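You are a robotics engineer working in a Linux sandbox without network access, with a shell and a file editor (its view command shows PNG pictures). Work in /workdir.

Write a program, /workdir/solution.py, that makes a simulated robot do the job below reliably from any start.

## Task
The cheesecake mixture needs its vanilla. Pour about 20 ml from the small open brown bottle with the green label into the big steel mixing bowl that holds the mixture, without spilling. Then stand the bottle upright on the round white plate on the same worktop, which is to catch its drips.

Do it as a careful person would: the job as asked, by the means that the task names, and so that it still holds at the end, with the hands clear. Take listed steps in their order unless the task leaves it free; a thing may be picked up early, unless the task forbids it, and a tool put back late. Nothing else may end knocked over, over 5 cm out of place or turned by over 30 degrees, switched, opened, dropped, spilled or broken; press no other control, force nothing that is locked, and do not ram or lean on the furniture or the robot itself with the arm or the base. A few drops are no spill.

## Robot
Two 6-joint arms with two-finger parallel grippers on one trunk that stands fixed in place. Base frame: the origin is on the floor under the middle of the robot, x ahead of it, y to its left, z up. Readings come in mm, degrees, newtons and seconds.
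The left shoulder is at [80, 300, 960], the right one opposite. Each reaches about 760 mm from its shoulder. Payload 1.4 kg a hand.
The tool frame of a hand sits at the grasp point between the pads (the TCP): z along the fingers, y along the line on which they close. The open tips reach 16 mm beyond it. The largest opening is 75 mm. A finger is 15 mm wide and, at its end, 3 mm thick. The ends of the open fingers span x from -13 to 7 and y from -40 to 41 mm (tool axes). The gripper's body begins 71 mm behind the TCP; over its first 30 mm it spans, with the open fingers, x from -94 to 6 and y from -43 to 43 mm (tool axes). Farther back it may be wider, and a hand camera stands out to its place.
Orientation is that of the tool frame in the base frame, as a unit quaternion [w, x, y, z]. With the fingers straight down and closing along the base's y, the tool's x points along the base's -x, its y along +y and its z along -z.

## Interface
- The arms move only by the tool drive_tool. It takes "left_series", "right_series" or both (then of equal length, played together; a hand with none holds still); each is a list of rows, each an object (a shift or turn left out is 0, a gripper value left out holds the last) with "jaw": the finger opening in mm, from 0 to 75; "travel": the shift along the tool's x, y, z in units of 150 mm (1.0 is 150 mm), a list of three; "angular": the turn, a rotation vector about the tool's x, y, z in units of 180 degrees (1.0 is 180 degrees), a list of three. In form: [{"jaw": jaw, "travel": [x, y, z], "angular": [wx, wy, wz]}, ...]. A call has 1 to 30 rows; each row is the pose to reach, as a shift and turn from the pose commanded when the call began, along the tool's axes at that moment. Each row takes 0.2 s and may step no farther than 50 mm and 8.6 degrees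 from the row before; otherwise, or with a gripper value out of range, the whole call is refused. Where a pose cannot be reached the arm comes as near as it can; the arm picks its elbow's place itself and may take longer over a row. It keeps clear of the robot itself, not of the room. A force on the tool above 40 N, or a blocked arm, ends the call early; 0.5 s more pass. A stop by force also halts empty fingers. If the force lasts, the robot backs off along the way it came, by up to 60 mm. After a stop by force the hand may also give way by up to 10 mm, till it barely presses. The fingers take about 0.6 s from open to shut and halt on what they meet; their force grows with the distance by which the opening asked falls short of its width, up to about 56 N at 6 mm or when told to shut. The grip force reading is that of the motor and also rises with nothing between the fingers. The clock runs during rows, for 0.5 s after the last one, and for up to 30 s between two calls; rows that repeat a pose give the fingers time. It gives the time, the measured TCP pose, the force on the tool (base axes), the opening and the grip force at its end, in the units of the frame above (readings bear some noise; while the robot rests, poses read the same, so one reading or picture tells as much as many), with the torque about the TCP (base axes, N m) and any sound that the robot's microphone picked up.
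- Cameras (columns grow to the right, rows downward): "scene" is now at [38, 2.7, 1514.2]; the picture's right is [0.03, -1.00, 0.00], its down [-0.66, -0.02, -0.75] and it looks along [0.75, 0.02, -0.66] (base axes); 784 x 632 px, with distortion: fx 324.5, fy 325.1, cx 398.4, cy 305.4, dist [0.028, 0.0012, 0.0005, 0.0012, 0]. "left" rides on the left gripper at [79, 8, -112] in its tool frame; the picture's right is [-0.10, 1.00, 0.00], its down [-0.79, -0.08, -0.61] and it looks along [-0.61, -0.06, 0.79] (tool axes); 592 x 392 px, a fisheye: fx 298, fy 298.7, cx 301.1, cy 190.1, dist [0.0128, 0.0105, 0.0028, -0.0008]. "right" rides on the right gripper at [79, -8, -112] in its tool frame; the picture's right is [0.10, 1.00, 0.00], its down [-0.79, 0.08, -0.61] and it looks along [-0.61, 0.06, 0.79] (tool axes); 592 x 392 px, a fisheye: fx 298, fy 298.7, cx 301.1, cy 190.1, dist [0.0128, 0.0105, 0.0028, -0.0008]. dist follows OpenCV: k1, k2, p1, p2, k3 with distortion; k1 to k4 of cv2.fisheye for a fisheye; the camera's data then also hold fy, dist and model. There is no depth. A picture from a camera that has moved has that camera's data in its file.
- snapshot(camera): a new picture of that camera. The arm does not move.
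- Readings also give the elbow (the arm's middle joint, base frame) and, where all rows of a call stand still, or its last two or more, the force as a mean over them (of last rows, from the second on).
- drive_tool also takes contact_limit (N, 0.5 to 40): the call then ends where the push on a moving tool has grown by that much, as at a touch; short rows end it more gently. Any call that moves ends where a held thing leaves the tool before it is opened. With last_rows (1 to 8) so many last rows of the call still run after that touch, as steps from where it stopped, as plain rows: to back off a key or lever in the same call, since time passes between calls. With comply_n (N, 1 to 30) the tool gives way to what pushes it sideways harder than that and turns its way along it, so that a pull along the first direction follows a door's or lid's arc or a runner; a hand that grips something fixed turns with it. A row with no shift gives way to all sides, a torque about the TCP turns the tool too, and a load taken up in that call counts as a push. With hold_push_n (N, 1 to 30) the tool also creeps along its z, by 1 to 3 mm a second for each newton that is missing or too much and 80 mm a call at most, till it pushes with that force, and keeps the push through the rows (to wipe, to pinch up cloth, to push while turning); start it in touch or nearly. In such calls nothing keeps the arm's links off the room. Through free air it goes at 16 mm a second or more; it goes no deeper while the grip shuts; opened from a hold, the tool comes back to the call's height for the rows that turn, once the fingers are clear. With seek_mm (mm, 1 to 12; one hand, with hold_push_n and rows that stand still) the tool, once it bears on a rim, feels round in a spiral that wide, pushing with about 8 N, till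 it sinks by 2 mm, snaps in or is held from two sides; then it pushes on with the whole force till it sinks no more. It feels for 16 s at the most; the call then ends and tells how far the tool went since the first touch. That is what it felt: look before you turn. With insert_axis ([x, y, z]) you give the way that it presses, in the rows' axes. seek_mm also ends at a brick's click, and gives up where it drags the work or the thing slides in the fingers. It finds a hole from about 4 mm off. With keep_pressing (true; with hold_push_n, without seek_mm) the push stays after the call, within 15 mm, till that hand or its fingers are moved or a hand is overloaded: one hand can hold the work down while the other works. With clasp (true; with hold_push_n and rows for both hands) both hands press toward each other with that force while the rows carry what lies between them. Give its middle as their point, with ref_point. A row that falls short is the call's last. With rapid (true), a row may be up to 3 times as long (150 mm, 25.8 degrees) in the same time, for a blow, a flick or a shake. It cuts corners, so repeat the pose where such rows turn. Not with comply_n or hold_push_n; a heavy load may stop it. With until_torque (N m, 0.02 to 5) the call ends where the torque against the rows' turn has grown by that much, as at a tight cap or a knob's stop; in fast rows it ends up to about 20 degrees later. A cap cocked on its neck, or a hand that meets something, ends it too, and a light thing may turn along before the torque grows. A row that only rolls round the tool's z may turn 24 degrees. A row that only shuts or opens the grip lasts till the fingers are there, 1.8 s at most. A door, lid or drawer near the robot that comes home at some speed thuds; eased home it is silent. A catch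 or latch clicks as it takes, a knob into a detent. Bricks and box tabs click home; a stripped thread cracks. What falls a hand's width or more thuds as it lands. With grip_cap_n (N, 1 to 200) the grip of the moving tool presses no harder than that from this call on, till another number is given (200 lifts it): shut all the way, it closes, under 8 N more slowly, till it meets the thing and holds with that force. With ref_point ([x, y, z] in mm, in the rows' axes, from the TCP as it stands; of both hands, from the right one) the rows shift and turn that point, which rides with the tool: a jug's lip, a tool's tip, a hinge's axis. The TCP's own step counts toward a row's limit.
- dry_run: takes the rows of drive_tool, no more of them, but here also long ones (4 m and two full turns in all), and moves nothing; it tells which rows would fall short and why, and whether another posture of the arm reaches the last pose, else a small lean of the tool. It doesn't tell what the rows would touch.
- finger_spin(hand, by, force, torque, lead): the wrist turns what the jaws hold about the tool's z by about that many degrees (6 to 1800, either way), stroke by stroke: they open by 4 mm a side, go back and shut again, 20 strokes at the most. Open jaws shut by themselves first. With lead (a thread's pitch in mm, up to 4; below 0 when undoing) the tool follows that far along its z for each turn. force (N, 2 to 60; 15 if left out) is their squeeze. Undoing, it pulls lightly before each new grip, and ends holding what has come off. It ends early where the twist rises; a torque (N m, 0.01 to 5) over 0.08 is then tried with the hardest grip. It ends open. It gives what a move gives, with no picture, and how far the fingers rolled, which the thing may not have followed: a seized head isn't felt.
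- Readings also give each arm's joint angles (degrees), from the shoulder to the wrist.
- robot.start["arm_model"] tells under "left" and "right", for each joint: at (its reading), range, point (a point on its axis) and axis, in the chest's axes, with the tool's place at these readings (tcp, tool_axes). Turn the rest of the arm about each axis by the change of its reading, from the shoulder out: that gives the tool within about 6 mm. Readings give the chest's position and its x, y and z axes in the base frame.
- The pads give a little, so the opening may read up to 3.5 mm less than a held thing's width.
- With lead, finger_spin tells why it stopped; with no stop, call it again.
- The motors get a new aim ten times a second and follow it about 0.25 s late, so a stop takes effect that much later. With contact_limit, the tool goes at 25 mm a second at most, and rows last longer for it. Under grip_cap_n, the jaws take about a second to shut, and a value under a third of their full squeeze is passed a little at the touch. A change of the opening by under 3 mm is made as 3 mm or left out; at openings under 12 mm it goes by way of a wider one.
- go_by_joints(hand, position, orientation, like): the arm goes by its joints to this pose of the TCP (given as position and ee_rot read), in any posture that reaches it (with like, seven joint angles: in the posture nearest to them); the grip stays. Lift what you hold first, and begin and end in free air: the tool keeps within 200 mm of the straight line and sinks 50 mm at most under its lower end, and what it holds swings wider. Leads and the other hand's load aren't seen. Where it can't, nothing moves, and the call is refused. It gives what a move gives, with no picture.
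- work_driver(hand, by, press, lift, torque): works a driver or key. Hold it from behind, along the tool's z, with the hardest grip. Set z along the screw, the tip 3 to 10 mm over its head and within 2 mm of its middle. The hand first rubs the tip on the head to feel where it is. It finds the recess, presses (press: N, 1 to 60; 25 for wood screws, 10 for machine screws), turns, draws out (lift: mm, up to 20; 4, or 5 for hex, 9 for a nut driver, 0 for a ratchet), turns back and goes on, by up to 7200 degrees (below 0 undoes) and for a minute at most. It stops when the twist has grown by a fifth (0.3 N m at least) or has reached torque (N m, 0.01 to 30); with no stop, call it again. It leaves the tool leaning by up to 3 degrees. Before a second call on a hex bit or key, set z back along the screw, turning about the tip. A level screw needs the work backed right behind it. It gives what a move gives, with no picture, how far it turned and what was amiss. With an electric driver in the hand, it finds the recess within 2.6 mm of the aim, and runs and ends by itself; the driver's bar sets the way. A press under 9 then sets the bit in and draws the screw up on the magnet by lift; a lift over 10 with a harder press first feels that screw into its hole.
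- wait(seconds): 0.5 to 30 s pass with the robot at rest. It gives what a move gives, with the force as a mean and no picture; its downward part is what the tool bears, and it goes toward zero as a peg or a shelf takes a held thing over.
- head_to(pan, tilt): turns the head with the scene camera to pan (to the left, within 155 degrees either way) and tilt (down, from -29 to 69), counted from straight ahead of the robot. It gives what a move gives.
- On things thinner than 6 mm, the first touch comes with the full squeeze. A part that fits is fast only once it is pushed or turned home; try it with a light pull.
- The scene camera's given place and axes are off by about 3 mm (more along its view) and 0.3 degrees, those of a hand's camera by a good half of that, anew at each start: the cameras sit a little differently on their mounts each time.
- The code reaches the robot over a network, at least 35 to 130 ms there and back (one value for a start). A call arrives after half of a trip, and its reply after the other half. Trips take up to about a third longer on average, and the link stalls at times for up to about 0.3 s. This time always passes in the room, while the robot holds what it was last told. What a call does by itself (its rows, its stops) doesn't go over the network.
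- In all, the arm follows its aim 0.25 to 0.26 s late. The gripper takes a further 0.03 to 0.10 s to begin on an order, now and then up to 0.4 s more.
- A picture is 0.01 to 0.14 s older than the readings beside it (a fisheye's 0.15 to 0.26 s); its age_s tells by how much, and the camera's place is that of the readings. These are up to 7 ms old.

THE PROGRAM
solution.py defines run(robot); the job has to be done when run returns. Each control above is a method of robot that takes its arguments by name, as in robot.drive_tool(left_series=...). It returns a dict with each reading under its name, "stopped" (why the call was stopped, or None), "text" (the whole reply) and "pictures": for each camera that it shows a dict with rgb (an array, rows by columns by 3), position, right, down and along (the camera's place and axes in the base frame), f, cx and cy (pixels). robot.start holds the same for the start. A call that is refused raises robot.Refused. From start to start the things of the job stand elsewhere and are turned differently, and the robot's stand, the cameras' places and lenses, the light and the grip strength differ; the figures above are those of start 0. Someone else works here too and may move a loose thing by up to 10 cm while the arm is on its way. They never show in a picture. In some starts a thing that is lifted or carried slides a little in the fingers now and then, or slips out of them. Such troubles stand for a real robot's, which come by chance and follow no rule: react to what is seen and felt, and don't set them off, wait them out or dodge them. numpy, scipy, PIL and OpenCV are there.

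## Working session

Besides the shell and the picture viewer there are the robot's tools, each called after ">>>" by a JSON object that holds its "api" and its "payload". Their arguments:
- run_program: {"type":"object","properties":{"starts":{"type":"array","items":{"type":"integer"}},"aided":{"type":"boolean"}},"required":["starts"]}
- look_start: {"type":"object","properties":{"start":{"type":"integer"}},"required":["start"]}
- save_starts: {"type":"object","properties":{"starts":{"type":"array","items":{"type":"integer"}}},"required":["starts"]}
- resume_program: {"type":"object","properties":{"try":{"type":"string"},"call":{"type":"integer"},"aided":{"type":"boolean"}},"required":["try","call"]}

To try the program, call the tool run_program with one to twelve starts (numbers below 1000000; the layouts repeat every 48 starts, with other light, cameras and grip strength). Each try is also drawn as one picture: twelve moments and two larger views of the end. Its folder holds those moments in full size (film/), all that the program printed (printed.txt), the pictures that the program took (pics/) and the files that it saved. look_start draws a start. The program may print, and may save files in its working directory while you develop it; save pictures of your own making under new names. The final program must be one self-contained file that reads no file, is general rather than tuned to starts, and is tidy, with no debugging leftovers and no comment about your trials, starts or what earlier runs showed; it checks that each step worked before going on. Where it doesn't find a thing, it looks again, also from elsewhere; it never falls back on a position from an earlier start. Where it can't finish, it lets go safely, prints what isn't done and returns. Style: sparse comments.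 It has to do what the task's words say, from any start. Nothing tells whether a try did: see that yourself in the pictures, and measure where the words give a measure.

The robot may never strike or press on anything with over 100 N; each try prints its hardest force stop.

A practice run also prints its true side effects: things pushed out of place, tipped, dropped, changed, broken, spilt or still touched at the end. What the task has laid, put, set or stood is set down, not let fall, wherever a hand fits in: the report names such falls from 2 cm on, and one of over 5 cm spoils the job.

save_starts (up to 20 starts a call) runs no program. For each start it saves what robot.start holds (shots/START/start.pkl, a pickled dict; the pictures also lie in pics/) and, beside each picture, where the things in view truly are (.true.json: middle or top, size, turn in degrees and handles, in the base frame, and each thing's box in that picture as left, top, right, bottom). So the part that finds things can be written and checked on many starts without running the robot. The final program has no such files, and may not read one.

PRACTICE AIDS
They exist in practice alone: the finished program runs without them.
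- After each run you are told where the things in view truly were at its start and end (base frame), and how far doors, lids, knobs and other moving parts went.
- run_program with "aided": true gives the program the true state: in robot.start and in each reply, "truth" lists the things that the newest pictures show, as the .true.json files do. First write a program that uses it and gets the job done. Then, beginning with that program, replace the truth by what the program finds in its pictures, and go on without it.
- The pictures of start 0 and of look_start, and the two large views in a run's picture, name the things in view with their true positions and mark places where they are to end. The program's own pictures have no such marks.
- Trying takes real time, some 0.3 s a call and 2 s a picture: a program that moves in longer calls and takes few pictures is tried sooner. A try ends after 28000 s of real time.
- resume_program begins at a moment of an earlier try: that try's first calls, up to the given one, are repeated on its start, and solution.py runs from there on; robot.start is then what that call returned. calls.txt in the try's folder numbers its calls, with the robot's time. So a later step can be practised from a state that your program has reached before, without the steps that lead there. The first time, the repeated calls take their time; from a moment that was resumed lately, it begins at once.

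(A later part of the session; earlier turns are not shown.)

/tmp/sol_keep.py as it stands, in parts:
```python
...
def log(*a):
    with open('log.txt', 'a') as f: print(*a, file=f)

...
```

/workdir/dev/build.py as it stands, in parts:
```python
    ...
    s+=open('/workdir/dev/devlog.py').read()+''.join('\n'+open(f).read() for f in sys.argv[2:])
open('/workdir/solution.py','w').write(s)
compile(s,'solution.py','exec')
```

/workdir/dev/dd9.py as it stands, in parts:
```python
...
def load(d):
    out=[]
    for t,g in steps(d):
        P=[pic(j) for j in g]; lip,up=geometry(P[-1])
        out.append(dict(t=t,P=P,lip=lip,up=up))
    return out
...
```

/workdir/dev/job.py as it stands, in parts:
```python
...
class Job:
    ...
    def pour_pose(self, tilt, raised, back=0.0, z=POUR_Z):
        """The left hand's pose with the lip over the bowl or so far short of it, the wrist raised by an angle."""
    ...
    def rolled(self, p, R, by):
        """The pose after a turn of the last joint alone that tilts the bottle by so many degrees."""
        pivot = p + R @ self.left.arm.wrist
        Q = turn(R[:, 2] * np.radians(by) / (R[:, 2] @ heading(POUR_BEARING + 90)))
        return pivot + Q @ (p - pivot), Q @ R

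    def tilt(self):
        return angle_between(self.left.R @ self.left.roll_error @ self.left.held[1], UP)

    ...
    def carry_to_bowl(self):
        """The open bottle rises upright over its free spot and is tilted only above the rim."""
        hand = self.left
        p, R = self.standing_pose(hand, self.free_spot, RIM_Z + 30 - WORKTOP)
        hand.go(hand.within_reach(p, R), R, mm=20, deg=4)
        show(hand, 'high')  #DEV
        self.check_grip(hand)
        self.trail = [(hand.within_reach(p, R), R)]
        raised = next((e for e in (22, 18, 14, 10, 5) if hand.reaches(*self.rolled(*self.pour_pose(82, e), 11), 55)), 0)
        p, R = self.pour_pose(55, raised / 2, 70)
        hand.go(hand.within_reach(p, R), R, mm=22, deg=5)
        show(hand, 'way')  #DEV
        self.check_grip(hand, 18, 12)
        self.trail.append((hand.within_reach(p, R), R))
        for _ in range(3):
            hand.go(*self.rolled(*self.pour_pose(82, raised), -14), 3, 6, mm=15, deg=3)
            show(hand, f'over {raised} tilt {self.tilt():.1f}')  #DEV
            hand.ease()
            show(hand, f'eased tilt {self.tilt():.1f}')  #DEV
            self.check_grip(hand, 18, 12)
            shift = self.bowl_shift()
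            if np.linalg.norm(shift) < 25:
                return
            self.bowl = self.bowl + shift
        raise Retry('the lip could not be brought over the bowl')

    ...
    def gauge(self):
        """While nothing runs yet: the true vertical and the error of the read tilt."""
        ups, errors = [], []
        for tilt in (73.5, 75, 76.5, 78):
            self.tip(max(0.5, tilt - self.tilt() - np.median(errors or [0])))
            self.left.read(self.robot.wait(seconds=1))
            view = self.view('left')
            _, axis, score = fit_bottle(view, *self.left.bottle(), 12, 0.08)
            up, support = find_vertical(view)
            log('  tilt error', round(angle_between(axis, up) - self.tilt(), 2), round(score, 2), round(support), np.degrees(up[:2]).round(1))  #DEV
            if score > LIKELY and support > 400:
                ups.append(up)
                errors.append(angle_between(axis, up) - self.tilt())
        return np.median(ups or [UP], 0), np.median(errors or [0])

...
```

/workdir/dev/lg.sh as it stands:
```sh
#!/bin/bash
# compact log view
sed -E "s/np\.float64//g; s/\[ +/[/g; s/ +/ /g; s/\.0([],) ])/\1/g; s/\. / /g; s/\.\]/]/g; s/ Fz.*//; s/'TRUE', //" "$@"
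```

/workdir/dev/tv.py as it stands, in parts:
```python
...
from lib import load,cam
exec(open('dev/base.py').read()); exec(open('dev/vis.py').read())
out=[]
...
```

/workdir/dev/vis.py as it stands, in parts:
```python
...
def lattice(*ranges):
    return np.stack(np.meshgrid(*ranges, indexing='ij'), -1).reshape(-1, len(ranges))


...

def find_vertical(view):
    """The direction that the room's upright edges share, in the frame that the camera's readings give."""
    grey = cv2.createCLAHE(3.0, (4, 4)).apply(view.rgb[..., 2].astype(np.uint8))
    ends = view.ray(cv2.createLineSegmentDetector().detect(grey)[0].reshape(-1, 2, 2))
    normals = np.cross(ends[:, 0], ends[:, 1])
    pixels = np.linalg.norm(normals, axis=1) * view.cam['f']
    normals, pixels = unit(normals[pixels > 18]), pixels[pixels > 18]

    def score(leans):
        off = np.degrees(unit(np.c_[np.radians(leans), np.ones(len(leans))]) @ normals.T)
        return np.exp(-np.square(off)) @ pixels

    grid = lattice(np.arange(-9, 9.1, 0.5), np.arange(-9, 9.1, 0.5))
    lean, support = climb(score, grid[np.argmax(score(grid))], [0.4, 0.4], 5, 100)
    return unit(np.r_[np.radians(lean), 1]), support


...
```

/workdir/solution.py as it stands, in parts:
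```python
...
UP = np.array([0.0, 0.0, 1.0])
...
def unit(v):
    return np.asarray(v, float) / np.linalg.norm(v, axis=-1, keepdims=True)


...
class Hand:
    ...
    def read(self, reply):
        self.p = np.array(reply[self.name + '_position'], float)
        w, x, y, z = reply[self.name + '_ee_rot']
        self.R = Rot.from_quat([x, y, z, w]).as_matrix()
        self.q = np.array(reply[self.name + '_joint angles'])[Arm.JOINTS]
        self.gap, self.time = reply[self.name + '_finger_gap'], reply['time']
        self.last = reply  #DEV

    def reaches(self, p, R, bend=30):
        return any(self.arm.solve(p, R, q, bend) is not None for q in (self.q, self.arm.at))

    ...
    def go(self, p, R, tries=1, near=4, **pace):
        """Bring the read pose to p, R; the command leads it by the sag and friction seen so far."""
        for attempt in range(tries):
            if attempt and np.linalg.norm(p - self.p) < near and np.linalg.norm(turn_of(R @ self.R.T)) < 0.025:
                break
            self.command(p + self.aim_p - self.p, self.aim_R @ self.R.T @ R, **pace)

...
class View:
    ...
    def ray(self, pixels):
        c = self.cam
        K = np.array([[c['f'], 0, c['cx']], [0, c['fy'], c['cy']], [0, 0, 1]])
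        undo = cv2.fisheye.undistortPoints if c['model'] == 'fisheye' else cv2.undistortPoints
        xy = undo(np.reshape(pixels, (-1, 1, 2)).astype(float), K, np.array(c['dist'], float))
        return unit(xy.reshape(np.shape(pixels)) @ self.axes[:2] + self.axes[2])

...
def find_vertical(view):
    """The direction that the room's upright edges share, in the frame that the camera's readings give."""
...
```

>>> {"api": "run_program", "payload": {"starts": [31,19,14,15,18,21], "aided": true}}

```text
start 31: the program ran to its end; ended at 171 s after 298 calls; force stops 0; side effects: none; picture: runs/028_start31/film.png
truly, at the start (base frame, mm): vanilla extract bottle middle [552.0, 126.0, 962.0], turned -99.0 degrees; steel mixing bowl middle [685.0, 266.0, 973.0], turned -45.0 degrees; side plate middle [692.0, -227.0, 910.0], turned 114.0 degrees; hand mixer middle [463.0, 361.0, 1002.0], turned -26.0 degrees; beater middle [563.0, 294.0, 1057.0], turned 64.0 degrees; beater middle [579.0, 326.0, 1057.0], turned 64.0 degrees; back left ring key middle [697.0, 144.0, 903.0], slid to -0.0 (shut 0.0, open 2.0); right pan cupboard door middle [427.0, 321.0, 509.0], turned to 0.0 degrees (shut 0.0, open 92.0); bamboo chopping board middle [642.0, 542.0, 911.0], turned -47.0 degrees; strawberry middle [617.0, 589.0, 941.0], turned -25.0 degrees; top baking drawer middle [799.0, -170.0, 756.0], slid to 0.0 (shut 0.0, open 380.0)
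truly, at the end (base frame, mm): vanilla extract bottle middle [695.0, -220.0, 968.0], turned -158.0 degrees; steel mixing bowl middle [685.0, 266.0, 973.0], turned -45.0 degrees; side plate middle [692.0, -227.0, 910.0], turned 114.0 degrees; mixer speed switch middle [403.0, 390.0, 1014.0], slid to -0.0 (shut 0.0, open 21.0); beater eject button middle [409.0, 387.0, 1062.0], slid to -0.0 (shut 0.0, open 5.0); hand mixer middle [463.0, 361.0, 1002.0], turned -26.0 degrees; beater middle [563.0, 294.0, 1057.0], turned 64.0 degrees; beater middle [579.0, 326.0, 1057.0], turned 64.0 degrees; front left ring key middle [678.0, 162.0, 903.0], slid to -0.0 (shut 0.0, open 2.0); back left ring key middle [697.0, 144.0, 903.0], slid to -0.0 (shut 0.0, open 2.0); front right ring key middle [715.0, 125.0, 903.0], slid to -0.0 (shut 0.0, open 2.0); dessert glass middle [414.0, 688.0, 941.0], turned -45.0 degrees
truly, parts that move: back left ring key slides from 0 (shut) to 2 (open) mm: -0 at the start, -0 to -0 on the way, -0 at the end; right pan cupboard door turns from 0 (shut) to 92 (open) degrees: 0 at the start, 0 to 0 on the way, 0 at the end; top baking drawer slides from 0 (shut) to 380 (open) mm: 0 at the start, 0 to 0 on the way, 0 at the end; beater eject button slides from 0 (shut) to 5 (open) mm: -0 at the start, -0 to -0 on the way, -0 at the end; mixer speed switch slides from 0 (shut) to 21 (open) mm: -0 at the start, -0 to -0 on the way, -0 at the end; front left ring key slides from 0 (shut) to 2 (open) mm: -0 at the start, -0 to -0 on the way, -0 at the end; hob power key slides from 0 (shut) to 2 (open) mm: -0 at the start, -0 to -0 on the way, -0 at the end; front right ring key slides from 0 (shut) to 2 (open) mm: -0 at the start, -0 to -0 on the way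, -0 at the end
the bottle slid down to its neck; trying again
The vanilla is poured and the bottle stands on the plate.

start 19: the program ran to its end; ended at 163 s after 303 calls; force stops 0; side effects: none; picture: runs/028_start19/film.png
truly, at the start (base frame, mm): vanilla extract bottle middle [578.0, 101.0, 962.0], turned -25.0 degrees; steel mixing bowl middle [720.0, 302.0, 973.0], turned -45.0 degrees; side plate middle [594.0, -89.0, 910.0], turned 43.0 degrees; mixer speed switch middle [438.0, 425.0, 1014.0], slid to -0.0 (shut 0.0, open 21.0); hand mixer middle [498.0, 397.0, 1002.0], turned -26.0 degrees; beater eject button middle [444.0, 423.0, 1062.0], slid to -0.0 (shut 0.0, open 5.0); beater middle [599.0, 329.0, 1057.0], turned 64.0 degrees; beater middle [614.0, 361.0, 1057.0], turned 64.0 degrees; right pan cupboard door middle [462.0, 357.0, 509.0], turned to 0.0 degrees (shut 0.0, open 92.0); dessert glass middle [449.0, 723.0, 941.0], turned -45.0 degrees
truly, at the end (base frame, mm): vanilla extract bottle middle [592.0, -83.0, 968.0], turned -48.0 degrees; steel mixing bowl middle [720.0, 302.0, 973.0], turned -45.0 degrees; side plate middle [594.0, -89.0, 910.0], turned 43.0 degrees; mixer speed switch middle [438.0, 425.0, 1014.0], slid to -0.0 (shut 0.0, open 21.0); beater eject button middle [444.0, 423.0, 1062.0], slid to -0.0 (shut 0.0, open 5.0); hand mixer middle [498.0, 397.0, 1002.0], turned -26.0 degrees; beater middle [599.0, 329.0, 1057.0], turned 64.0 degrees; beater middle [614.0, 361.0, 1057.0], turned 64.0 degrees
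truly, parts that move: mixer speed switch slides from 0 (shut) to 21 (open) mm: -0 at the start, -0 to -0 on the way, -0 at the end; beater eject button slides from 0 (shut) to 5 (open) mm: -0 at the start, -0 to -0 on the way, -0 at the end; right pan cupboard door turns from 0 (shut) to 92 (open) degrees: 0 at the start, 0 to 0 on the way, 0 at the end; top baking drawer slides from 0 (shut) to 380 (open) mm: 0 at the start, 0 to 0 on the way, 0 at the end; back left ring key slides from 0 (shut) to 2 (open) mm: -0 at the start, -0 to -0 on the way, -0 at the end; front left ring key slides from 0 (shut) to 2 (open) mm: -0 at the start, -0 to -0 on the way, -0 at the end; front right ring key slides from 0 (shut) to 2 (open) mm: -0 at the start, -0 to -0 on the way, -0 at the end; back right ring key slides from 0 (shut) to 2 (open) mm: -0 at the start, -0 to -0 on the way, -0 at the end
the bottle slipped from the fingers; trying again
the bottle slipped from the fingers; trying again
The vanilla is poured and the bottle stands on the plate.

start 14: the program ran to its end; ended at 172 s after 317 calls; force stops 0; side effects: none; picture: runs/028_start14/film.png
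truly, at the start (base frame, mm): vanilla extract bottle middle [573.0, 60.0, 962.0], turned 75.0 degrees; steel mixing bowl middle [685.0, 266.0, 973.0], turned -45.0 degrees; side plate middle [675.0, -185.0, 910.0], turned 142.0 degrees; hand mixer middle [463.0, 361.0, 1002.0], turned -26.0 degrees; beater middle [563.0, 294.0, 1057.0], turned 64.0 degrees; beater middle [579.0, 326.0, 1057.0], turned 64.0 degrees; front left ring key middle [678.0, 162.0, 903.0], slid to -0.0 (shut 0.0, open 2.0); back left ring key middle [697.0, 144.0, 903.0], slid to -0.0 (shut 0.0, open 2.0); front right ring key middle [715.0, 125.0, 903.0], slid to -0.0 (shut 0.0, open 2.0); back right ring key middle [733.0, 107.0, 903.0], slid to -0.0 (shut 0.0, open 2.0); right pan cupboard door middle [427.0, 321.0, 509.0], turned to 0.0 degrees (shut 0.0, open 92.0); hob minus key middle [759.0, 81.0, 903.0], slid to -0.0 (shut 0.0, open 2.0); bamboo chopping board middle [642.0, 542.0, 911.0], turned -47.0 degrees; hob plus key middle [779.0, 61.0, 903.0], slid to -0.0 (shut 0.0, open 2.0); strawberry middle [617.0, 589.0, 941.0], turned -25.0 degrees; top baking drawer middle [799.0, -170.0, 756.0], slid to 0.0 (shut 0.0, open 380.0)
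truly, at the end (base frame, mm): vanilla extract bottle middle [686.0, -180.0, 968.0], turned 25.0 degrees; steel mixing bowl middle [685.0, 266.0, 973.0], turned -45.0 degrees; side plate middle [675.0, -185.0, 910.0], turned 142.0 degrees; mixer speed switch middle [403.0, 390.0, 1014.0], slid to -0.0 (shut 0.0, open 21.0); hand mixer middle [463.0, 361.0, 1002.0], turned -26.0 degrees; beater middle [563.0, 294.0, 1057.0], turned 64.0 degrees; beater middle [579.0, 326.0, 1057.0], turned 64.0 degrees; front left ring key middle [678.0, 162.0, 903.0], slid to -0.0 (shut 0.0, open 2.0); back left ring key middle [697.0, 144.0, 903.0], slid to -0.0 (shut 0.0, open 2.0); dessert glass middle [414.0, 688.0, 941.0], turned -45.0 degrees; bamboo chopping board middle [642.0, 542.0, 911.0], turned -47.0 degrees; front right ring key middle [715.0, 125.0, 903.0], slid to -0.0 (shut 0.0, open 2.0)
truly, parts that move: front left ring key slides from 0 (shut) to 2 (open) mm: -0 at the start, -0 to -0 on the way, -0 at the end; back left ring key slides from 0 (shut) to 2 (open) mm: -0 at the start, -0 to -0 on the way, -0 at the end; front right ring key slides from 0 (shut) to 2 (open) mm: -0 at the start, -0 to -0 on the way, -0 at the end; back right ring key slides from 0 (shut) to 2 (open) mm: -0 at the start, -0 to -0 on the way, -0 at the end; right pan cupboard door turns from 0 (shut) to 92 (open) degrees: 0 at the start, 0 to 0 on the way, 0 at the end; hob minus key slides from 0 (shut) to 2 (open) mm: -0 at the start, -0 to -0 on the way, -0 at the end; hob plus key slides from 0 (shut) to 2 (open) mm: -0 at the start, -0 to -0 on the way, -0 at the end; top baking drawer slides from 0 (shut) to 380 (open) mm: 0 at the start, 0 to 0 on the way, 0 at the end
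the bottle is no longer where it stood; trying again
the bottle slipped from the fingers; trying again
The vanilla is poured and the bottle stands on the plate.

start 15: the program ran to its end; ended at 162 s after 374 calls; force stops 0; side effects: none; picture: runs/028_start15/film.png
truly, at the start (base frame, mm): vanilla extract bottle middle [554.0, 37.0, 962.0], turned -160.0 degrees; steel mixing bowl middle [685.0, 266.0, 973.0], turned -45.0 degrees; side plate middle [682.0, -189.0, 910.0], turned 60.0 degrees; hand mixer middle [463.0, 361.0, 1002.0], turned -26.0 degrees; beater middle [563.0, 294.0, 1057.0], turned 64.0 degrees; beater middle [579.0, 326.0, 1057.0], turned 64.0 degrees; front left ring key middle [678.0, 162.0, 903.0], slid to -0.0 (shut 0.0, open 2.0); back left ring key middle [697.0, 144.0, 903.0], slid to -0.0 (shut 0.0, open 2.0); front right ring key middle [715.0, 125.0, 903.0], slid to -0.0 (shut 0.0, open 2.0); back right ring key middle [733.0, 107.0, 903.0], slid to -0.0 (shut 0.0, open 2.0); right pan cupboard door middle [427.0, 321.0, 509.0], turned to 0.0 degrees (shut 0.0, open 92.0); hob minus key middle [759.0, 81.0, 903.0], slid to -0.0 (shut 0.0, open 2.0); bamboo chopping board middle [642.0, 542.0, 911.0], turned -47.0 degrees; hob plus key middle [779.0, 61.0, 903.0], slid to -0.0 (shut 0.0, open 2.0); strawberry middle [617.0, 589.0, 941.0], turned -25.0 degrees; top baking drawer middle [799.0, -170.0, 756.0], slid to 0.0 (shut 0.0, open 380.0)
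truly, at the end (base frame, mm): vanilla extract bottle middle [691.0, -183.0, 968.0], turned 174.0 degrees; steel mixing bowl middle [685.0, 266.0, 973.0], turned -45.0 degrees; side plate middle [682.0, -189.0, 910.0], turned 60.0 degrees; mixer speed switch middle [403.0, 390.0, 1014.0], slid to -0.0 (shut 0.0, open 21.0); beater eject button middle [409.0, 387.0, 1062.0], slid to -0.0 (shut 0.0, open 5.0); hand mixer middle [463.0, 361.0, 1002.0], turned -26.0 degrees; beater middle [563.0, 294.0, 1057.0], turned 64.0 degrees; beater middle [579.0, 326.0, 1057.0], turned 64.0 degrees; front left ring key middle [678.0, 162.0, 903.0], slid to -0.0 (shut 0.0, open 2.0); back left ring key middle [697.0, 144.0, 903.0], slid to -0.0 (shut 0.0, open 2.0); dessert glass middle [414.0, 688.0, 941.0], turned -45.0 degrees; front right ring key middle [715.0, 125.0, 903.0], slid to -0.0 (shut 0.0, open 2.0); bamboo chopping board middle [642.0, 542.0, 911.0], turned -47.0 degrees
truly, parts that move: front left ring key slides from 0 (shut) to 2 (open) mm: -0 at the start, -0 to -0 on the way, -0 at the end; back left ring key slides from 0 (shut) to 2 (open) mm: -0 at the start, -0 to -0 on the way, -0 at the end; front right ring key slides from 0 (shut) to 2 (open) mm: -0 at the start, -0 to -0 on the way, -0 at the end; back right ring key slides from 0 (shut) to 2 (open) mm: -0 at the start, -0 to -0 on the way, -0 at the end; right pan cupboard door turns from 0 (shut) to 92 (open) degrees: 0 at the start, 0 to 0 on the way, 0 at the end; hob minus key slides from 0 (shut) to 2 (open) mm: -0 at the start, -0 to -0 on the way, -0 at the end; hob plus key slides from 0 (shut) to 2 (open) mm: -0 at the start, -0 to -0 on the way, -0 at the end; top baking drawer slides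 from 0 (shut) to 380 (open) mm: 0 at the start, 0 to 0 on the way, 0 at the end
the bottle is no longer where it stood; trying again
The vanilla is poured and the bottle stands on the plate.

start 18: the program ran to its end; ended at 196 s after 436 calls; force stops 0; side effects: none; picture: runs/028_start18/film.png
truly, at the start (base frame, mm): vanilla extract bottle middle [566.0, 18.0, 962.0], turned 115.0 degrees; steel mixing bowl middle [720.0, 302.0, 973.0], turned -45.0 degrees; side plate middle [684.0, -138.0, 910.0], turned -42.0 degrees; mixer speed switch middle [438.0, 425.0, 1014.0], slid to -0.0 (shut 0.0, open 21.0); hand mixer middle [498.0, 397.0, 1002.0], turned -26.0 degrees; beater eject button middle [444.0, 423.0, 1062.0], slid to -0.0 (shut 0.0, open 5.0); beater middle [599.0, 329.0, 1057.0], turned 64.0 degrees; beater middle [614.0, 361.0, 1057.0], turned 64.0 degrees; right pan cupboard door middle [462.0, 357.0, 509.0], turned to 0.0 degrees (shut 0.0, open 92.0); front left ring key middle [713.0, 197.0, 903.0], slid to -0.0 (shut 0.0, open 2.0); back left ring key middle [732.0, 179.0, 903.0], slid to -0.0 (shut 0.0, open 2.0); dessert glass middle [449.0, 723.0, 941.0], turned -45.0 degrees
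truly, at the end (base frame, mm): vanilla extract bottle middle [683.0, -143.0, 968.0], turned 94.0 degrees; steel mixing bowl middle [720.0, 302.0, 973.0], turned -45.0 degrees; side plate middle [684.0, -138.0, 910.0], turned -42.0 degrees; mixer speed switch middle [438.0, 425.0, 1014.0], slid to -0.0 (shut 0.0, open 21.0); beater eject button middle [444.0, 423.0, 1062.0], slid to -0.0 (shut 0.0, open 5.0); hand mixer middle [498.0, 397.0, 1002.0], turned -26.0 degrees; beater middle [599.0, 329.0, 1057.0], turned 64.0 degrees; beater middle [614.0, 361.0, 1057.0], turned 64.0 degrees; front left ring key middle [713.0, 197.0, 903.0], slid to -0.0 (shut 0.0, open 2.0); back left ring key middle [732.0, 179.0, 903.0], slid to -0.0 (shut 0.0, open 2.0)
truly, parts that move: mixer speed switch slides from 0 (shut) to 21 (open) mm: -0 at the start, -0 to -0 on the way, -0 at the end; beater eject button slides from 0 (shut) to 5 (open) mm: -0 at the start, -0 to -0 on the way, -0 at the end; right pan cupboard door turns from 0 (shut) to 92 (open) degrees: 0 at the start, 0 to 0 on the way, 0 at the end; front left ring key slides from 0 (shut) to 2 (open) mm: -0 at the start, -0 to -0 on the way, -0 at the end; back left ring key slides from 0 (shut) to 2 (open) mm: -0 at the start, -0 to -0 on the way, -0 at the end; front right ring key slides from 0 (shut) to 2 (open) mm: -0 at the start, -0 to -0 on the way, -0 at the end; back right ring key slides from 0 (shut) to 2 (open) mm: -0 at the start, -0 to -0 on the way, -0 at the end; hob minus key slides from 0 (shut) to 2 (open) mm: -0 at the start, -0 to -0 on the way, -0 at the end
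the bottle is no longer where it stood; trying again
The vanilla is poured and the bottle stands on the plate.

start 21: the program ran to its end; ended at 167 s after 258 calls; force stops 0; side effects: none; picture: runs/028_start21/film.png
truly, at the start (base frame, mm): vanilla extract bottle middle [527.0, 47.0, 962.0], turned 54.0 degrees; steel mixing bowl middle [685.0, 266.0, 973.0], turned -45.0 degrees; side plate middle [644.0, -170.0, 910.0], turned -102.0 degrees; hand mixer middle [463.0, 361.0, 1002.0], turned -26.0 degrees; beater middle [563.0, 294.0, 1057.0], turned 64.0 degrees; beater middle [579.0, 326.0, 1057.0], turned 64.0 degrees; front left ring key middle [678.0, 162.0, 903.0], slid to -0.0 (shut 0.0, open 2.0); back left ring key middle [697.0, 144.0, 903.0], slid to -0.0 (shut 0.0, open 2.0); front right ring key middle [715.0, 125.0, 903.0], slid to -0.0 (shut 0.0, open 2.0); back right ring key middle [733.0, 107.0, 903.0], slid to -0.0 (shut 0.0, open 2.0); right pan cupboard door middle [427.0, 321.0, 509.0], turned to 0.0 degrees (shut 0.0, open 92.0); hob minus key middle [759.0, 81.0, 903.0], slid to -0.0 (shut 0.0, open 2.0); bamboo chopping board middle [642.0, 542.0, 911.0], turned -47.0 degrees; hob plus key middle [779.0, 61.0, 903.0], slid to -0.0 (shut 0.0, open 2.0); strawberry middle [617.0, 589.0, 941.0], turned -25.0 degrees; top baking drawer middle [799.0, -170.0, 756.0], slid to 0.0 (shut 0.0, open 380.0)
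truly, at the end (base frame, mm): vanilla extract bottle middle [538.0, 46.0, 962.0], turned 54.0 degrees; steel mixing bowl middle [685.0, 266.0, 973.0], turned -45.0 degrees; side plate middle [644.0, -170.0, 910.0], turned -102.0 degrees; mixer speed switch middle [403.0, 390.0, 1014.0], slid to -0.0 (shut 0.0, open 21.0); beater eject button middle [409.0, 387.0, 1062.0], slid to -0.0 (shut 0.0, open 5.0); hand mixer middle [463.0, 361.0, 1002.0], turned -26.0 degrees; beater middle [563.0, 294.0, 1057.0], turned 64.0 degrees; beater middle [579.0, 326.0, 1057.0], turned 64.0 degrees; front left ring key middle [678.0, 162.0, 903.0], slid to -0.0 (shut 0.0, open 2.0); back left ring key middle [697.0, 144.0, 903.0], slid to -0.0 (shut 0.0, open 2.0); dessert glass middle [414.0, 688.0, 941.0], turned -45.0 degrees; front right ring key middle [715.0, 125.0, 903.0], slid to -0.0 (shut 0.0, open 2.0); bamboo chopping board middle [642.0, 542.0, 911.0], turned -47.0 degrees
truly, parts that move: front left ring key slides from 0 (shut) to 2 (open) mm: -0 at the start, -0 to -0 on the way, -0 at the end; back left ring key slides from 0 (shut) to 2 (open) mm: -0 at the start, -0 to -0 on the way, -0 at the end; front right ring key slides from 0 (shut) to 2 (open) mm: -0 at the start, -0 to -0 on the way, -0 at the end; back right ring key slides from 0 (shut) to 2 (open) mm: -0 at the start, -0 to -0 on the way, -0 at the end; right pan cupboard door turns from 0 (shut) to 92 (open) degrees: 0 at the start, 0 to 0 on the way, 0 at the end; hob minus key slides from 0 (shut) to 2 (open) mm: -0 at the start, -0 to -0 on the way, -0 at the end; hob plus key slides from 0 (shut) to 2 (open) mm: -0 at the start, -0 to -0 on the way, -0 at the end; top baking drawer slides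 from 0 (shut) to 380 (open) mm: 0 at the start, 0 to 0 on the way, 0 at the end
the bottle is no longer where it stood; trying again
the bowl is not seen under the bottle; trying again
Not done: the bottle is not standing on the plate and the vanilla is not poured, because nothing was seen to run from the bottle.
```

```bash
cd /workdir; dev/lg.sh runs/028_start21/log.txt | awk '/^over/{p=1} p' | grep -vE "^take|^down|^miss|^shut|locate|^via|^back" | sed -E 's/ gap.*//; s/ lip \[[^]]*\]//; s/ err \[[^]]*\] \[[^]]*\]//; s/ read [0-9.]+ t [0-9.]+//; s/\) \[[0-9. ]*\]$/)/' | cut -c1-120; grep -h "bowl again" runs/02[678]_*/log.txt | awk '{print $NF}' | tr '\n' ' '; grep "bowl again" runs/028_start14/log.txt
```

```text
over 10 tilt 68.4 | t 41.6 p [695 63 1136] q [20 39 61 -0 104 80]
eased tilt 68.2 | t 42.5 p [694 62 1134] q [20 39 61 -0 104 80]
hold 1.2 h 54.2 pitch 25.5 read [697 71 1137] (([691, 64, 1131], 70, [1078, 1184]))
bowl again [-12 -110 126] 0.27
LOST the bowl is not seen under the bottle ([691, 64, 1131], 70, 1078) | t 42.5 p [694 62 1134] q [20 39 61 -0 104 80]
hold 1.11 h 53.5 pitch 25.4 read [535 45 1130] (([528, 46, 1129], 2, [1066, 1192]))
safe spot [535 51 900]
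hold 1.11 h 53.4 pitch 26 read [534 45 1130] (([528, 46, 1129], 2, [1067, 1192]))
INJECT 1 3
hold 1.14 h 50.5 pitch 28.9 read [538 48 961] (([530, 46, 962], 0, [900, 1024]))
offset [-2 -7 -1] vertical [1.4 4.4]
lift | t 80.1 p [534 48 993] q [34 21 94 9 113 21]
hold 1.12 h 50.6 pitch 29.5 read [539 48 1004] (([532, 47, 1004], 1, [942, 1066]))
hold 1.12 h 51 pitch 30.4 read [537 48 1004] (([532, 47, 1004], 1, [942, 1066]))
high | t 82.9 p [535 47 1129] q [33 25 57 42 113 22]
hold 1.12 h 50.8 pitch 30.4 read [539 47 1140] (([532, 47, 1140], 1, [1078, 1203]))
way | t 86.5 p [667 27 1140] q [25 46 35 31 108 72]
hold 1.06 h 51.2 pitch 29.9 read [668 37 1146] (([661, 30, 1144], 54, [1081, 1207]))
over 10 tilt 68.2 | t 89.6 p [701 64 1129] q [19 41 57 2 99 78]
eased tilt 67.7 | t 90.5 p [701 64 1124] q [19 41 58 2 99 78]
hold 1.15 h 51.4 pitch 30.2 read [701 74 1128] (([697, 67, 1123], 68, [1068, 1178]))
bowl again [-131 5 92] 0.22
tip 6.65 -> 72.90 ([698, 66, 1125], 74, 1076)
 tilt error 0.32 1.15 1137 [0.1 3.7]
tip 1.78 -> 74.69 ([698, 66, 1126], 76, 1079)
 tilt error 13.44 1.18 1404 [9.6 -7.3]
tip 0.50 -> 75.31 ([698, 66, 1127], 76, 1080)
 tilt error 13.17 1.14 1370 [10.3 -6 ]
tip 0.50 -> 75.67 ([698, 66, 1127], 77, 1081)
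 tilt error 12.3 1.13 1368 [10.1 -5.7]
tip 0.40 -> 76.00 ([698, 66, 1128], 77, 1082)
 flow 0.28 of 1 [0.4 0.4 0.4 0.5 0.4 0.4 0.5 0.4 0.4 0.8] 0.4
tip 0.40 -> 76.47 ([698, 66, 1128], 78, 1083)
 flow 0.4 of 1 [0.5 0.9 0.4 0.5 0.4 0.5 0.7 0.6 0.6 0.6] 0.4
tip 0.40 -> 76.86 ([698, 66, 1128], 78, 1083)
 flow 0.38 of 1 [0.6 0.6 0.7 0.5 0.5 0.7 0.7 0.4 0.7 0.5] 0.4
tip 0.40 -> 77.15 ([698, 66, 1129], 78, 1084)
 flow 0.41 of 1 [0.5 0.5 0.8 0.7 0.7 0.9 0.5 0.4 0.4 0.5] 0.4
tip 0.40 -> 77.77 ([698, 66, 1130], 79, 1085)
 flow 0.47 of 1 [0.5 0.6 0.9 0.6 0.5 0.5 0.5 0.7 0.9 0.7] 0.4
tip 0.40 -> 78.12 ([698, 66, 1130], 79, 1086)
 flow 0.44 of 1 [0.7 0.6 0.6 0.8 0.6 0.6 1 0.6 0.5 0.5] 0.4
tip 0.40 -> 78.78 ([698, 66, 1131], 80, 1088)
 flow 0.47 of 1 [0.6 0.6 0.6 1.2 0.9 0.4 0.4 0.5 0.5 0.6] 0.4
tip 0.40 -> 79.19 ([698, 66, 1132], 80, 1089)
 flow 0.33 of 1 [0.5 0.6 0.6 0.5 0.8 0.5 0.5 0.6 0.4 0.4] 0.4
tip 0.40 -> 79.22 ([698, 66, 1132], 80, 1089)
 flow 0.4 of 1 [0.4 0.7 0.6 0.5 0.8 0.7 0.5 0.5 0.5 0.5] 0.4
tip 0.40 -> 79.76 ([698, 66, 1133], 81, 1091)
 flow 0.25 of 1 [0.4 0.5 0.5 0.4 0.4 0.4 0.4 0.4 0.4 0.4] 0.4
tip 0.40 -> 80.31 ([698, 66, 1133], 82, 1092)
 flow 0.31 of 1 [0.6 0.4 0.4 0.5 0.6 0.4 0.6 0.5 0.4 0.5] 0.4
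tip -14.31 -> 66.77 ([696, 68, 1125], 68, 1070)
hold 1.12 h 50.7 pitch 29.9 read [545 45 1130] (([538, 46, 1129], 3, [1066, 1193]))
safe spot [539 50 900]
hold 1.11 h 50.8 pitch 29.9 read [545 45 1130] (([538, 46, 1129], 3, [1066, 1193]))
FAILED nothing was seen to run from the bottle
0.37 0.46 0.38 0.44 0.47 0.41 0.44 0.35 0.37 0.43 0.45 0.49 0.44 0.48 0.55 0.48 0.49 0.47 0.27 0.22 0.43 bowl again [  35. -100.  123.] 0.48
bowl again [ -8.  11. 123.] 0.55
```

```bash
cd /workdir && python3 - <<'EOF'
import glob,re,numpy as np
rows=[]
for f in sorted(glob.glob('runs/02[2-8]_*/log.txt')):
    g=None; E=[];U=[]
    for l in open(f):
        m=re.search(r'vertical \[\s*(\S+)\s+(\S+)\s*\]',l)
        if m and not U: g=np.array([float(m[1]),float(m[2])])
        m=re.search(r'tilt error (\S+) (\S+) (\S+) \[\s*(\S+)\s+(\S+)\s*\]',l)
        if m: E.append(float(m[1])); U.append([float(m[4]),float(m[5])])
    if U:
        U=np.array(U); print(f[5:-8], 'd',(np.median(U,0)-g).round(1),'spread',np.ptp(U,axis=0).round(1),'err',np.round(E,1))
EOF
ls runs/028_start21/pics | grep left.png | sed -n '18,32p' | tr '\n' ' '
```

```text
022_start4 d [-1.2 -0.4] spread [0.3 0.1] err [-0.3 -0.7  0.2 -0.3]
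022_start41 d [-1.5  0. ] spread [0.7 0. ] err [-0.1 -0.3  0.3  0. ]
022_start44 d [-2.   0.1] spread [0.3 0.1] err [2.3 2.3 2.2 2.3]
022_start5 d [-2.6  2.3] spread [0.3 0. ] err [-0.6 -0.9 -1.3 -1.1]
022_start7 d [-2.1  1.3] spread [0.4 0. ] err [2.7 2.8 2.6 2.8]
022_start8 d [-1.   0.4] spread [0.2 0.1] err [-0.8 -1.  -1.1 -1.1]
023_start1 d [-1.4 -0.4] spread [0.2 0.1] err [-2.1 -2.4 -2.  -1.8]
023_start12 d [0.1 0.2] spread [0.3 0. ] err [ 0.   0.2 -0.2 -0.5]
023_start2 d [-1.8  0.5] spread [0.5 0. ] err [2.  1.3 1.2 1.5]
023_start3 d [-0.4 -0.1] spread [0.5 0. ] err [1.7 1.5 1.7 0.8]
023_start43 d [-1.7 -0.4] spread [0.4 0.1] err [-1.4 -1.4 -1.4 -1.2]
023_start5 d [-1.8  0.5] spread [0.2 0. ] err [-1.3 -1.1 -1.1 -1.2]
023_start9 d [-0.6 -0.3] spread [0.2 0.1] err [ 0.5  0.6 -0.3  0.8]
026_start1 d [-0.9 -1.9] spread [0.8 0.1] err [-0.9 -0.9 -0.9 -0.8]
026_start13 d [-0.3  1.7] spread [0.3 0.1] err [1.6 1.7 1.8 1.5]
026_start17 d [ 0.2 -0.8] spread [0.5 0.2] err [-2.9 -3.2 -3.  -3.1]
026_start24 d [-2.   0.3] spread [0.7 0.1] err [-0.6 -0.1 -0.3 -0.5]
026_start35 d [ 0.4 -0.5] spread [0.2 0.1] err [-0.5 -1.7 -0.5 -0.8]
026_start5 d [-2.4  1.4] spread [0.2 0.1] err [-0.4 -0.4 -0.2 -0.1]
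027_start0 d [-2.1 -0.2] spread [0.3 0.1] err [-1.2 -1.2 -1.9 -1.2]
027_start13 d [-0.1  1.2] spread [0.3 0. ] err [3.2 2.8 3.4 3.6]
027_start19 d [-2.9 -1.1] spread [0.4 0.1] err [0.8 0.6 0.5 0.3]
027_start31 d [0.4 0. ] spread [0.5 0.1] err [0.7 0.6 1.4 1.2]
027_start42 d [-2.1 -0.6] spread [0.3 0.1] err [-0.7 -0.4 -0.3 -0.5]
027_start43 d [-1.4  0.1] spread [0.6 0.1] err [-2.  -2.6 -2.1 -2.2]
028_start14 d [ 3.8 -3.2] spread [10.6 13.7] err [-0.6 14.8 -0.6  9.6]
028_start15 d [-0.3  0.3] spread [0.3 0. ] err [-0.6 -0.7 -0.5 -1.1]
028_start18 d [-0.7 -1.6] spread [0.4 0.1] err [ 0.5  0.6 -0.1  0.4]
028_start19 d [-2.6 -0.2] spread [0.3 0.1] err [-1.  -1.5 -1.3 -1.5]
028_start21 d [  8.4 -10.2] spread [10.2 11. ] err [ 0.3 13.4 13.2 12.3]
028_start31 d [-0.1 -0.5] spread [0.4 0.1] err [ 1.5  0.1 -0.9  0.1]
049_left.png 050_left.png 069_left.png 071_left.png 074_left.png 076_left.png 079_left.png 081_left.png 084_left.png 085_left.png 088_left.png 091_left.png 095_left.png 096_left.png 100_left.png 
```

```bash
cd /workdir && grep -E "^over" runs/028_start14/log.txt | cut -c1-60; python3 - <<'EOF'
import cv2,numpy as np,json
G={}; exec(open('solution.py').read(),G); globals().update(G)
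tiles=[]
for n in ('088','091'):
    f=f'runs/028_start21/pics/{n}_left'
    im=cv2.imread(f+'.png'); cam=json.load(open(f+'.json')); cam=cam.get('camera',cam); cam['rgb']=im[...,::-1].copy()
    view=View(cam); up,sup=find_vertical(view); print(np.degrees(up[:2]),sup)
    grey = cv2.createCLAHE(3.0, (4, 4)).apply(view.rgb[..., 2].astype(np.uint8))
    L=cv2.createLineSegmentDetector().detect(grey)[0].reshape(-1, 2, 2); ends=view.ray(L)
    N=np.cross(ends[:,0],ends[:,1]); px=np.linalg.norm(N,axis=1)*cam['f']; N=unit(N)
    for l,nn,p in zip(L,N,px):
        if p<18: continue
        a=abs(np.degrees(nn@unit([0.002,0.065,1])))<1; b=abs(np.degrees(nn@unit(np.r_[np.radians([9.6,-7.3]),1])))<1
        cv2.line(im,tuple(l[0].astype(int)),tuple(l[1].astype(int)),(0,255,255) if a and b else (0,255,0) if a else (0,0,255) if b else (255,0,0),1)
    tiles.append(im)
cv2.imwrite('/tmp/t.png',np.hstack(tiles))
EOF
```

```text
over 5 tilt 67.9 | t 59.4 p [ 700.   61. 1153.] err [  1.  -
over 5 tilt 68.1 | t 63.7 p [ 662.  160. 1156.] err [  5.  -
[1.47525202 4.50493716] 1948.4755135823673
[0.55720133 4.36469453] 1071.4811393532698
```

View /tmp/t.png

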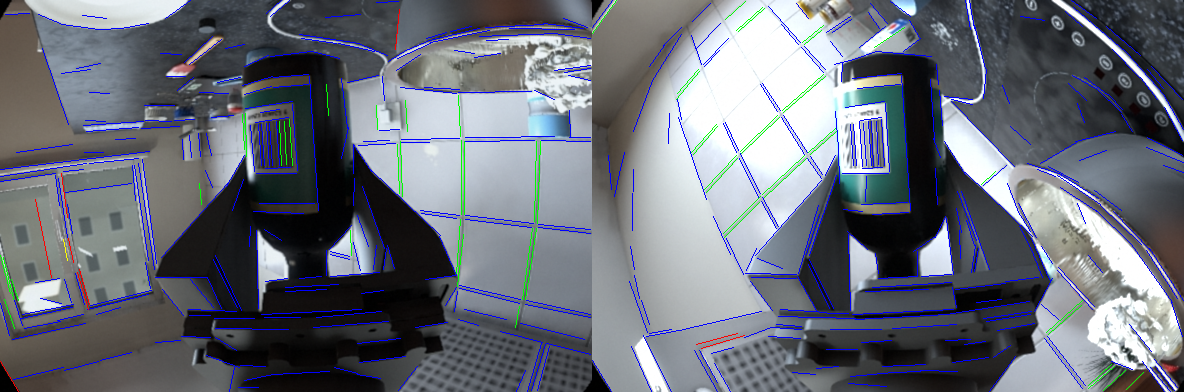

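```bash
cd /workdir && python3 - <<'EOF'
v=open('dev/vis.py').read()
v=v.replace('''def find_vertical(view):
    """The direction that the room's upright edges share, in the frame that the camera's readings give."""''','''def find_vertical(view, guess):
    """The direction that the room's upright edges share, in the frame that the camera's readings give."""''')
v=v.replace("grid = lattice(np.arange(-9, 9.1, 0.5), np.arange(-9, 9.1, 0.5))","grid = np.degrees(guess[:2]) + lattice(np.arange(-4.5, 4.6, 0.5), np.arange(-4.5, 4.6, 0.5))")
open('dev/vis.py','w').write(v)
j=open('dev/job.py').read()
j=j.replace("find_vertical(view)","find_vertical(view, self.left.vertical)")
j=j.replace('''        raised = next((e for e in (22, 18, 14, 10, 5) if hand.reaches(*self.rolled(*self.pour_pose(82, e), 11), 55)), 0)
        p, R = self.pour_pose(55, raised / 2, 70)
''','''        p, R = self.pour_pose(55, self.wrist_raise() / 2, 70)
''')
j=j.replace("hand.go(*self.rolled(*self.pour_pose(82, raised), -14), 3, 6, mm=15, deg=3)","hand.go(*self.rolled(*self.pour_pose(82, self.wrist_raise()), -14), 3, 6, mm=15, deg=3)")
j=j.replace("f'over {raised} tilt","f'over {self.wrist_raise()} tilt")
j=j.replace('''    def tilt(self):''','''    def wrist_raise(self):
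        """As high over the mixer as the arm's reach allows."""
        return next((e for e in (22, 18, 14, 10, 5) if self.left.reaches(*self.rolled(*self.pour_pose(82, e), 11), 55)), 0)

    def tilt(self):''')
j=j.replace("return np.median(ups or [UP], 0), np.median(errors or [0])","return np.median(ups or [self.left.vertical], 0), np.median(errors or [0])")
open('dev/job.py','w').write(j)
EOF
python3 dev/build.py dev; grep -n "find_vertical\|raised" dev/job.py; python3 - <<'EOF'
import cv2,numpy as np,json,glob,re
G={}; exec(open('/workdir/solution.py').read(),G); globals().update(G)
for run,g in (('028_start21',(1.4,4.4)),('028_start14',None)):
    log_=open(f'/workdir/runs/{run}/log.txt').read(); pre=log_[:log_.index('tilt error')]
    g=[float(x) for x in re.findall(r'vertical \[\s*(\S+)\s+(\S+)\s*\]',pre)[-1]]
    calls=[l.split() for l in open(f'/workdir/runs/{run}/calls.txt')]
    idx=[int(c[0]) for c in calls if c[-1]=='wait'][:4]
    fs=sorted(glob.glob(f'/workdir/runs/{run}/pics/*_left.png'))
    nums=[int(f.split('/')[-1][:3]) for f in fs]
    first=next(i for i in range(len(nums)-11) if nums[i+11]-nums[i]==11)
    for f in fs[first-4:first]:
        cam=json.load(open(f[:-3]+'json')); cam=cam.get('camera',cam); cam['rgb']=cv2.imread(f)[...,::-1].copy()
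        up,s=find_vertical(View(cam),unit(np.r_[np.radians(g),1])); print(run,g,np.degrees(up[:2]).round(1),round(s))
EOF
```

```text
153:    def pour_pose(self, tilt, raised, back=0.0, z=POUR_Z):
154:        """The left hand's pose with the lip over the bowl or so far short of it, the wrist raised by an angle."""
155:        hand, toward, t, e = self.left, heading(POUR_BEARING), np.radians(tilt), np.radians(raised)
180:        level = turn_between(find_vertical(view, self.left.vertical)[0], UP)
238:            up, support = find_vertical(view, self.left.vertical)
028_start21 [1.4, 4.4] [0.1 3.7] 1137
028_start21 [1.4, 4.4] [0.5 3.8] 1260
028_start21 [1.4, 4.4] [0.2 3.8] 1163
028_start21 [1.4, 4.4] [0.6 3.8] 1113
028_start14 [-2.7, 4.5] [-2.6  4.6] 1123
028_start14 [-2.7, 4.5] [-2.4  4.6] 1024
028_start14 [-2.7, 4.5] [-2.5  4.6] 1143
028_start14 [-2.7, 4.5] [-2.4  4.6] 1127
```

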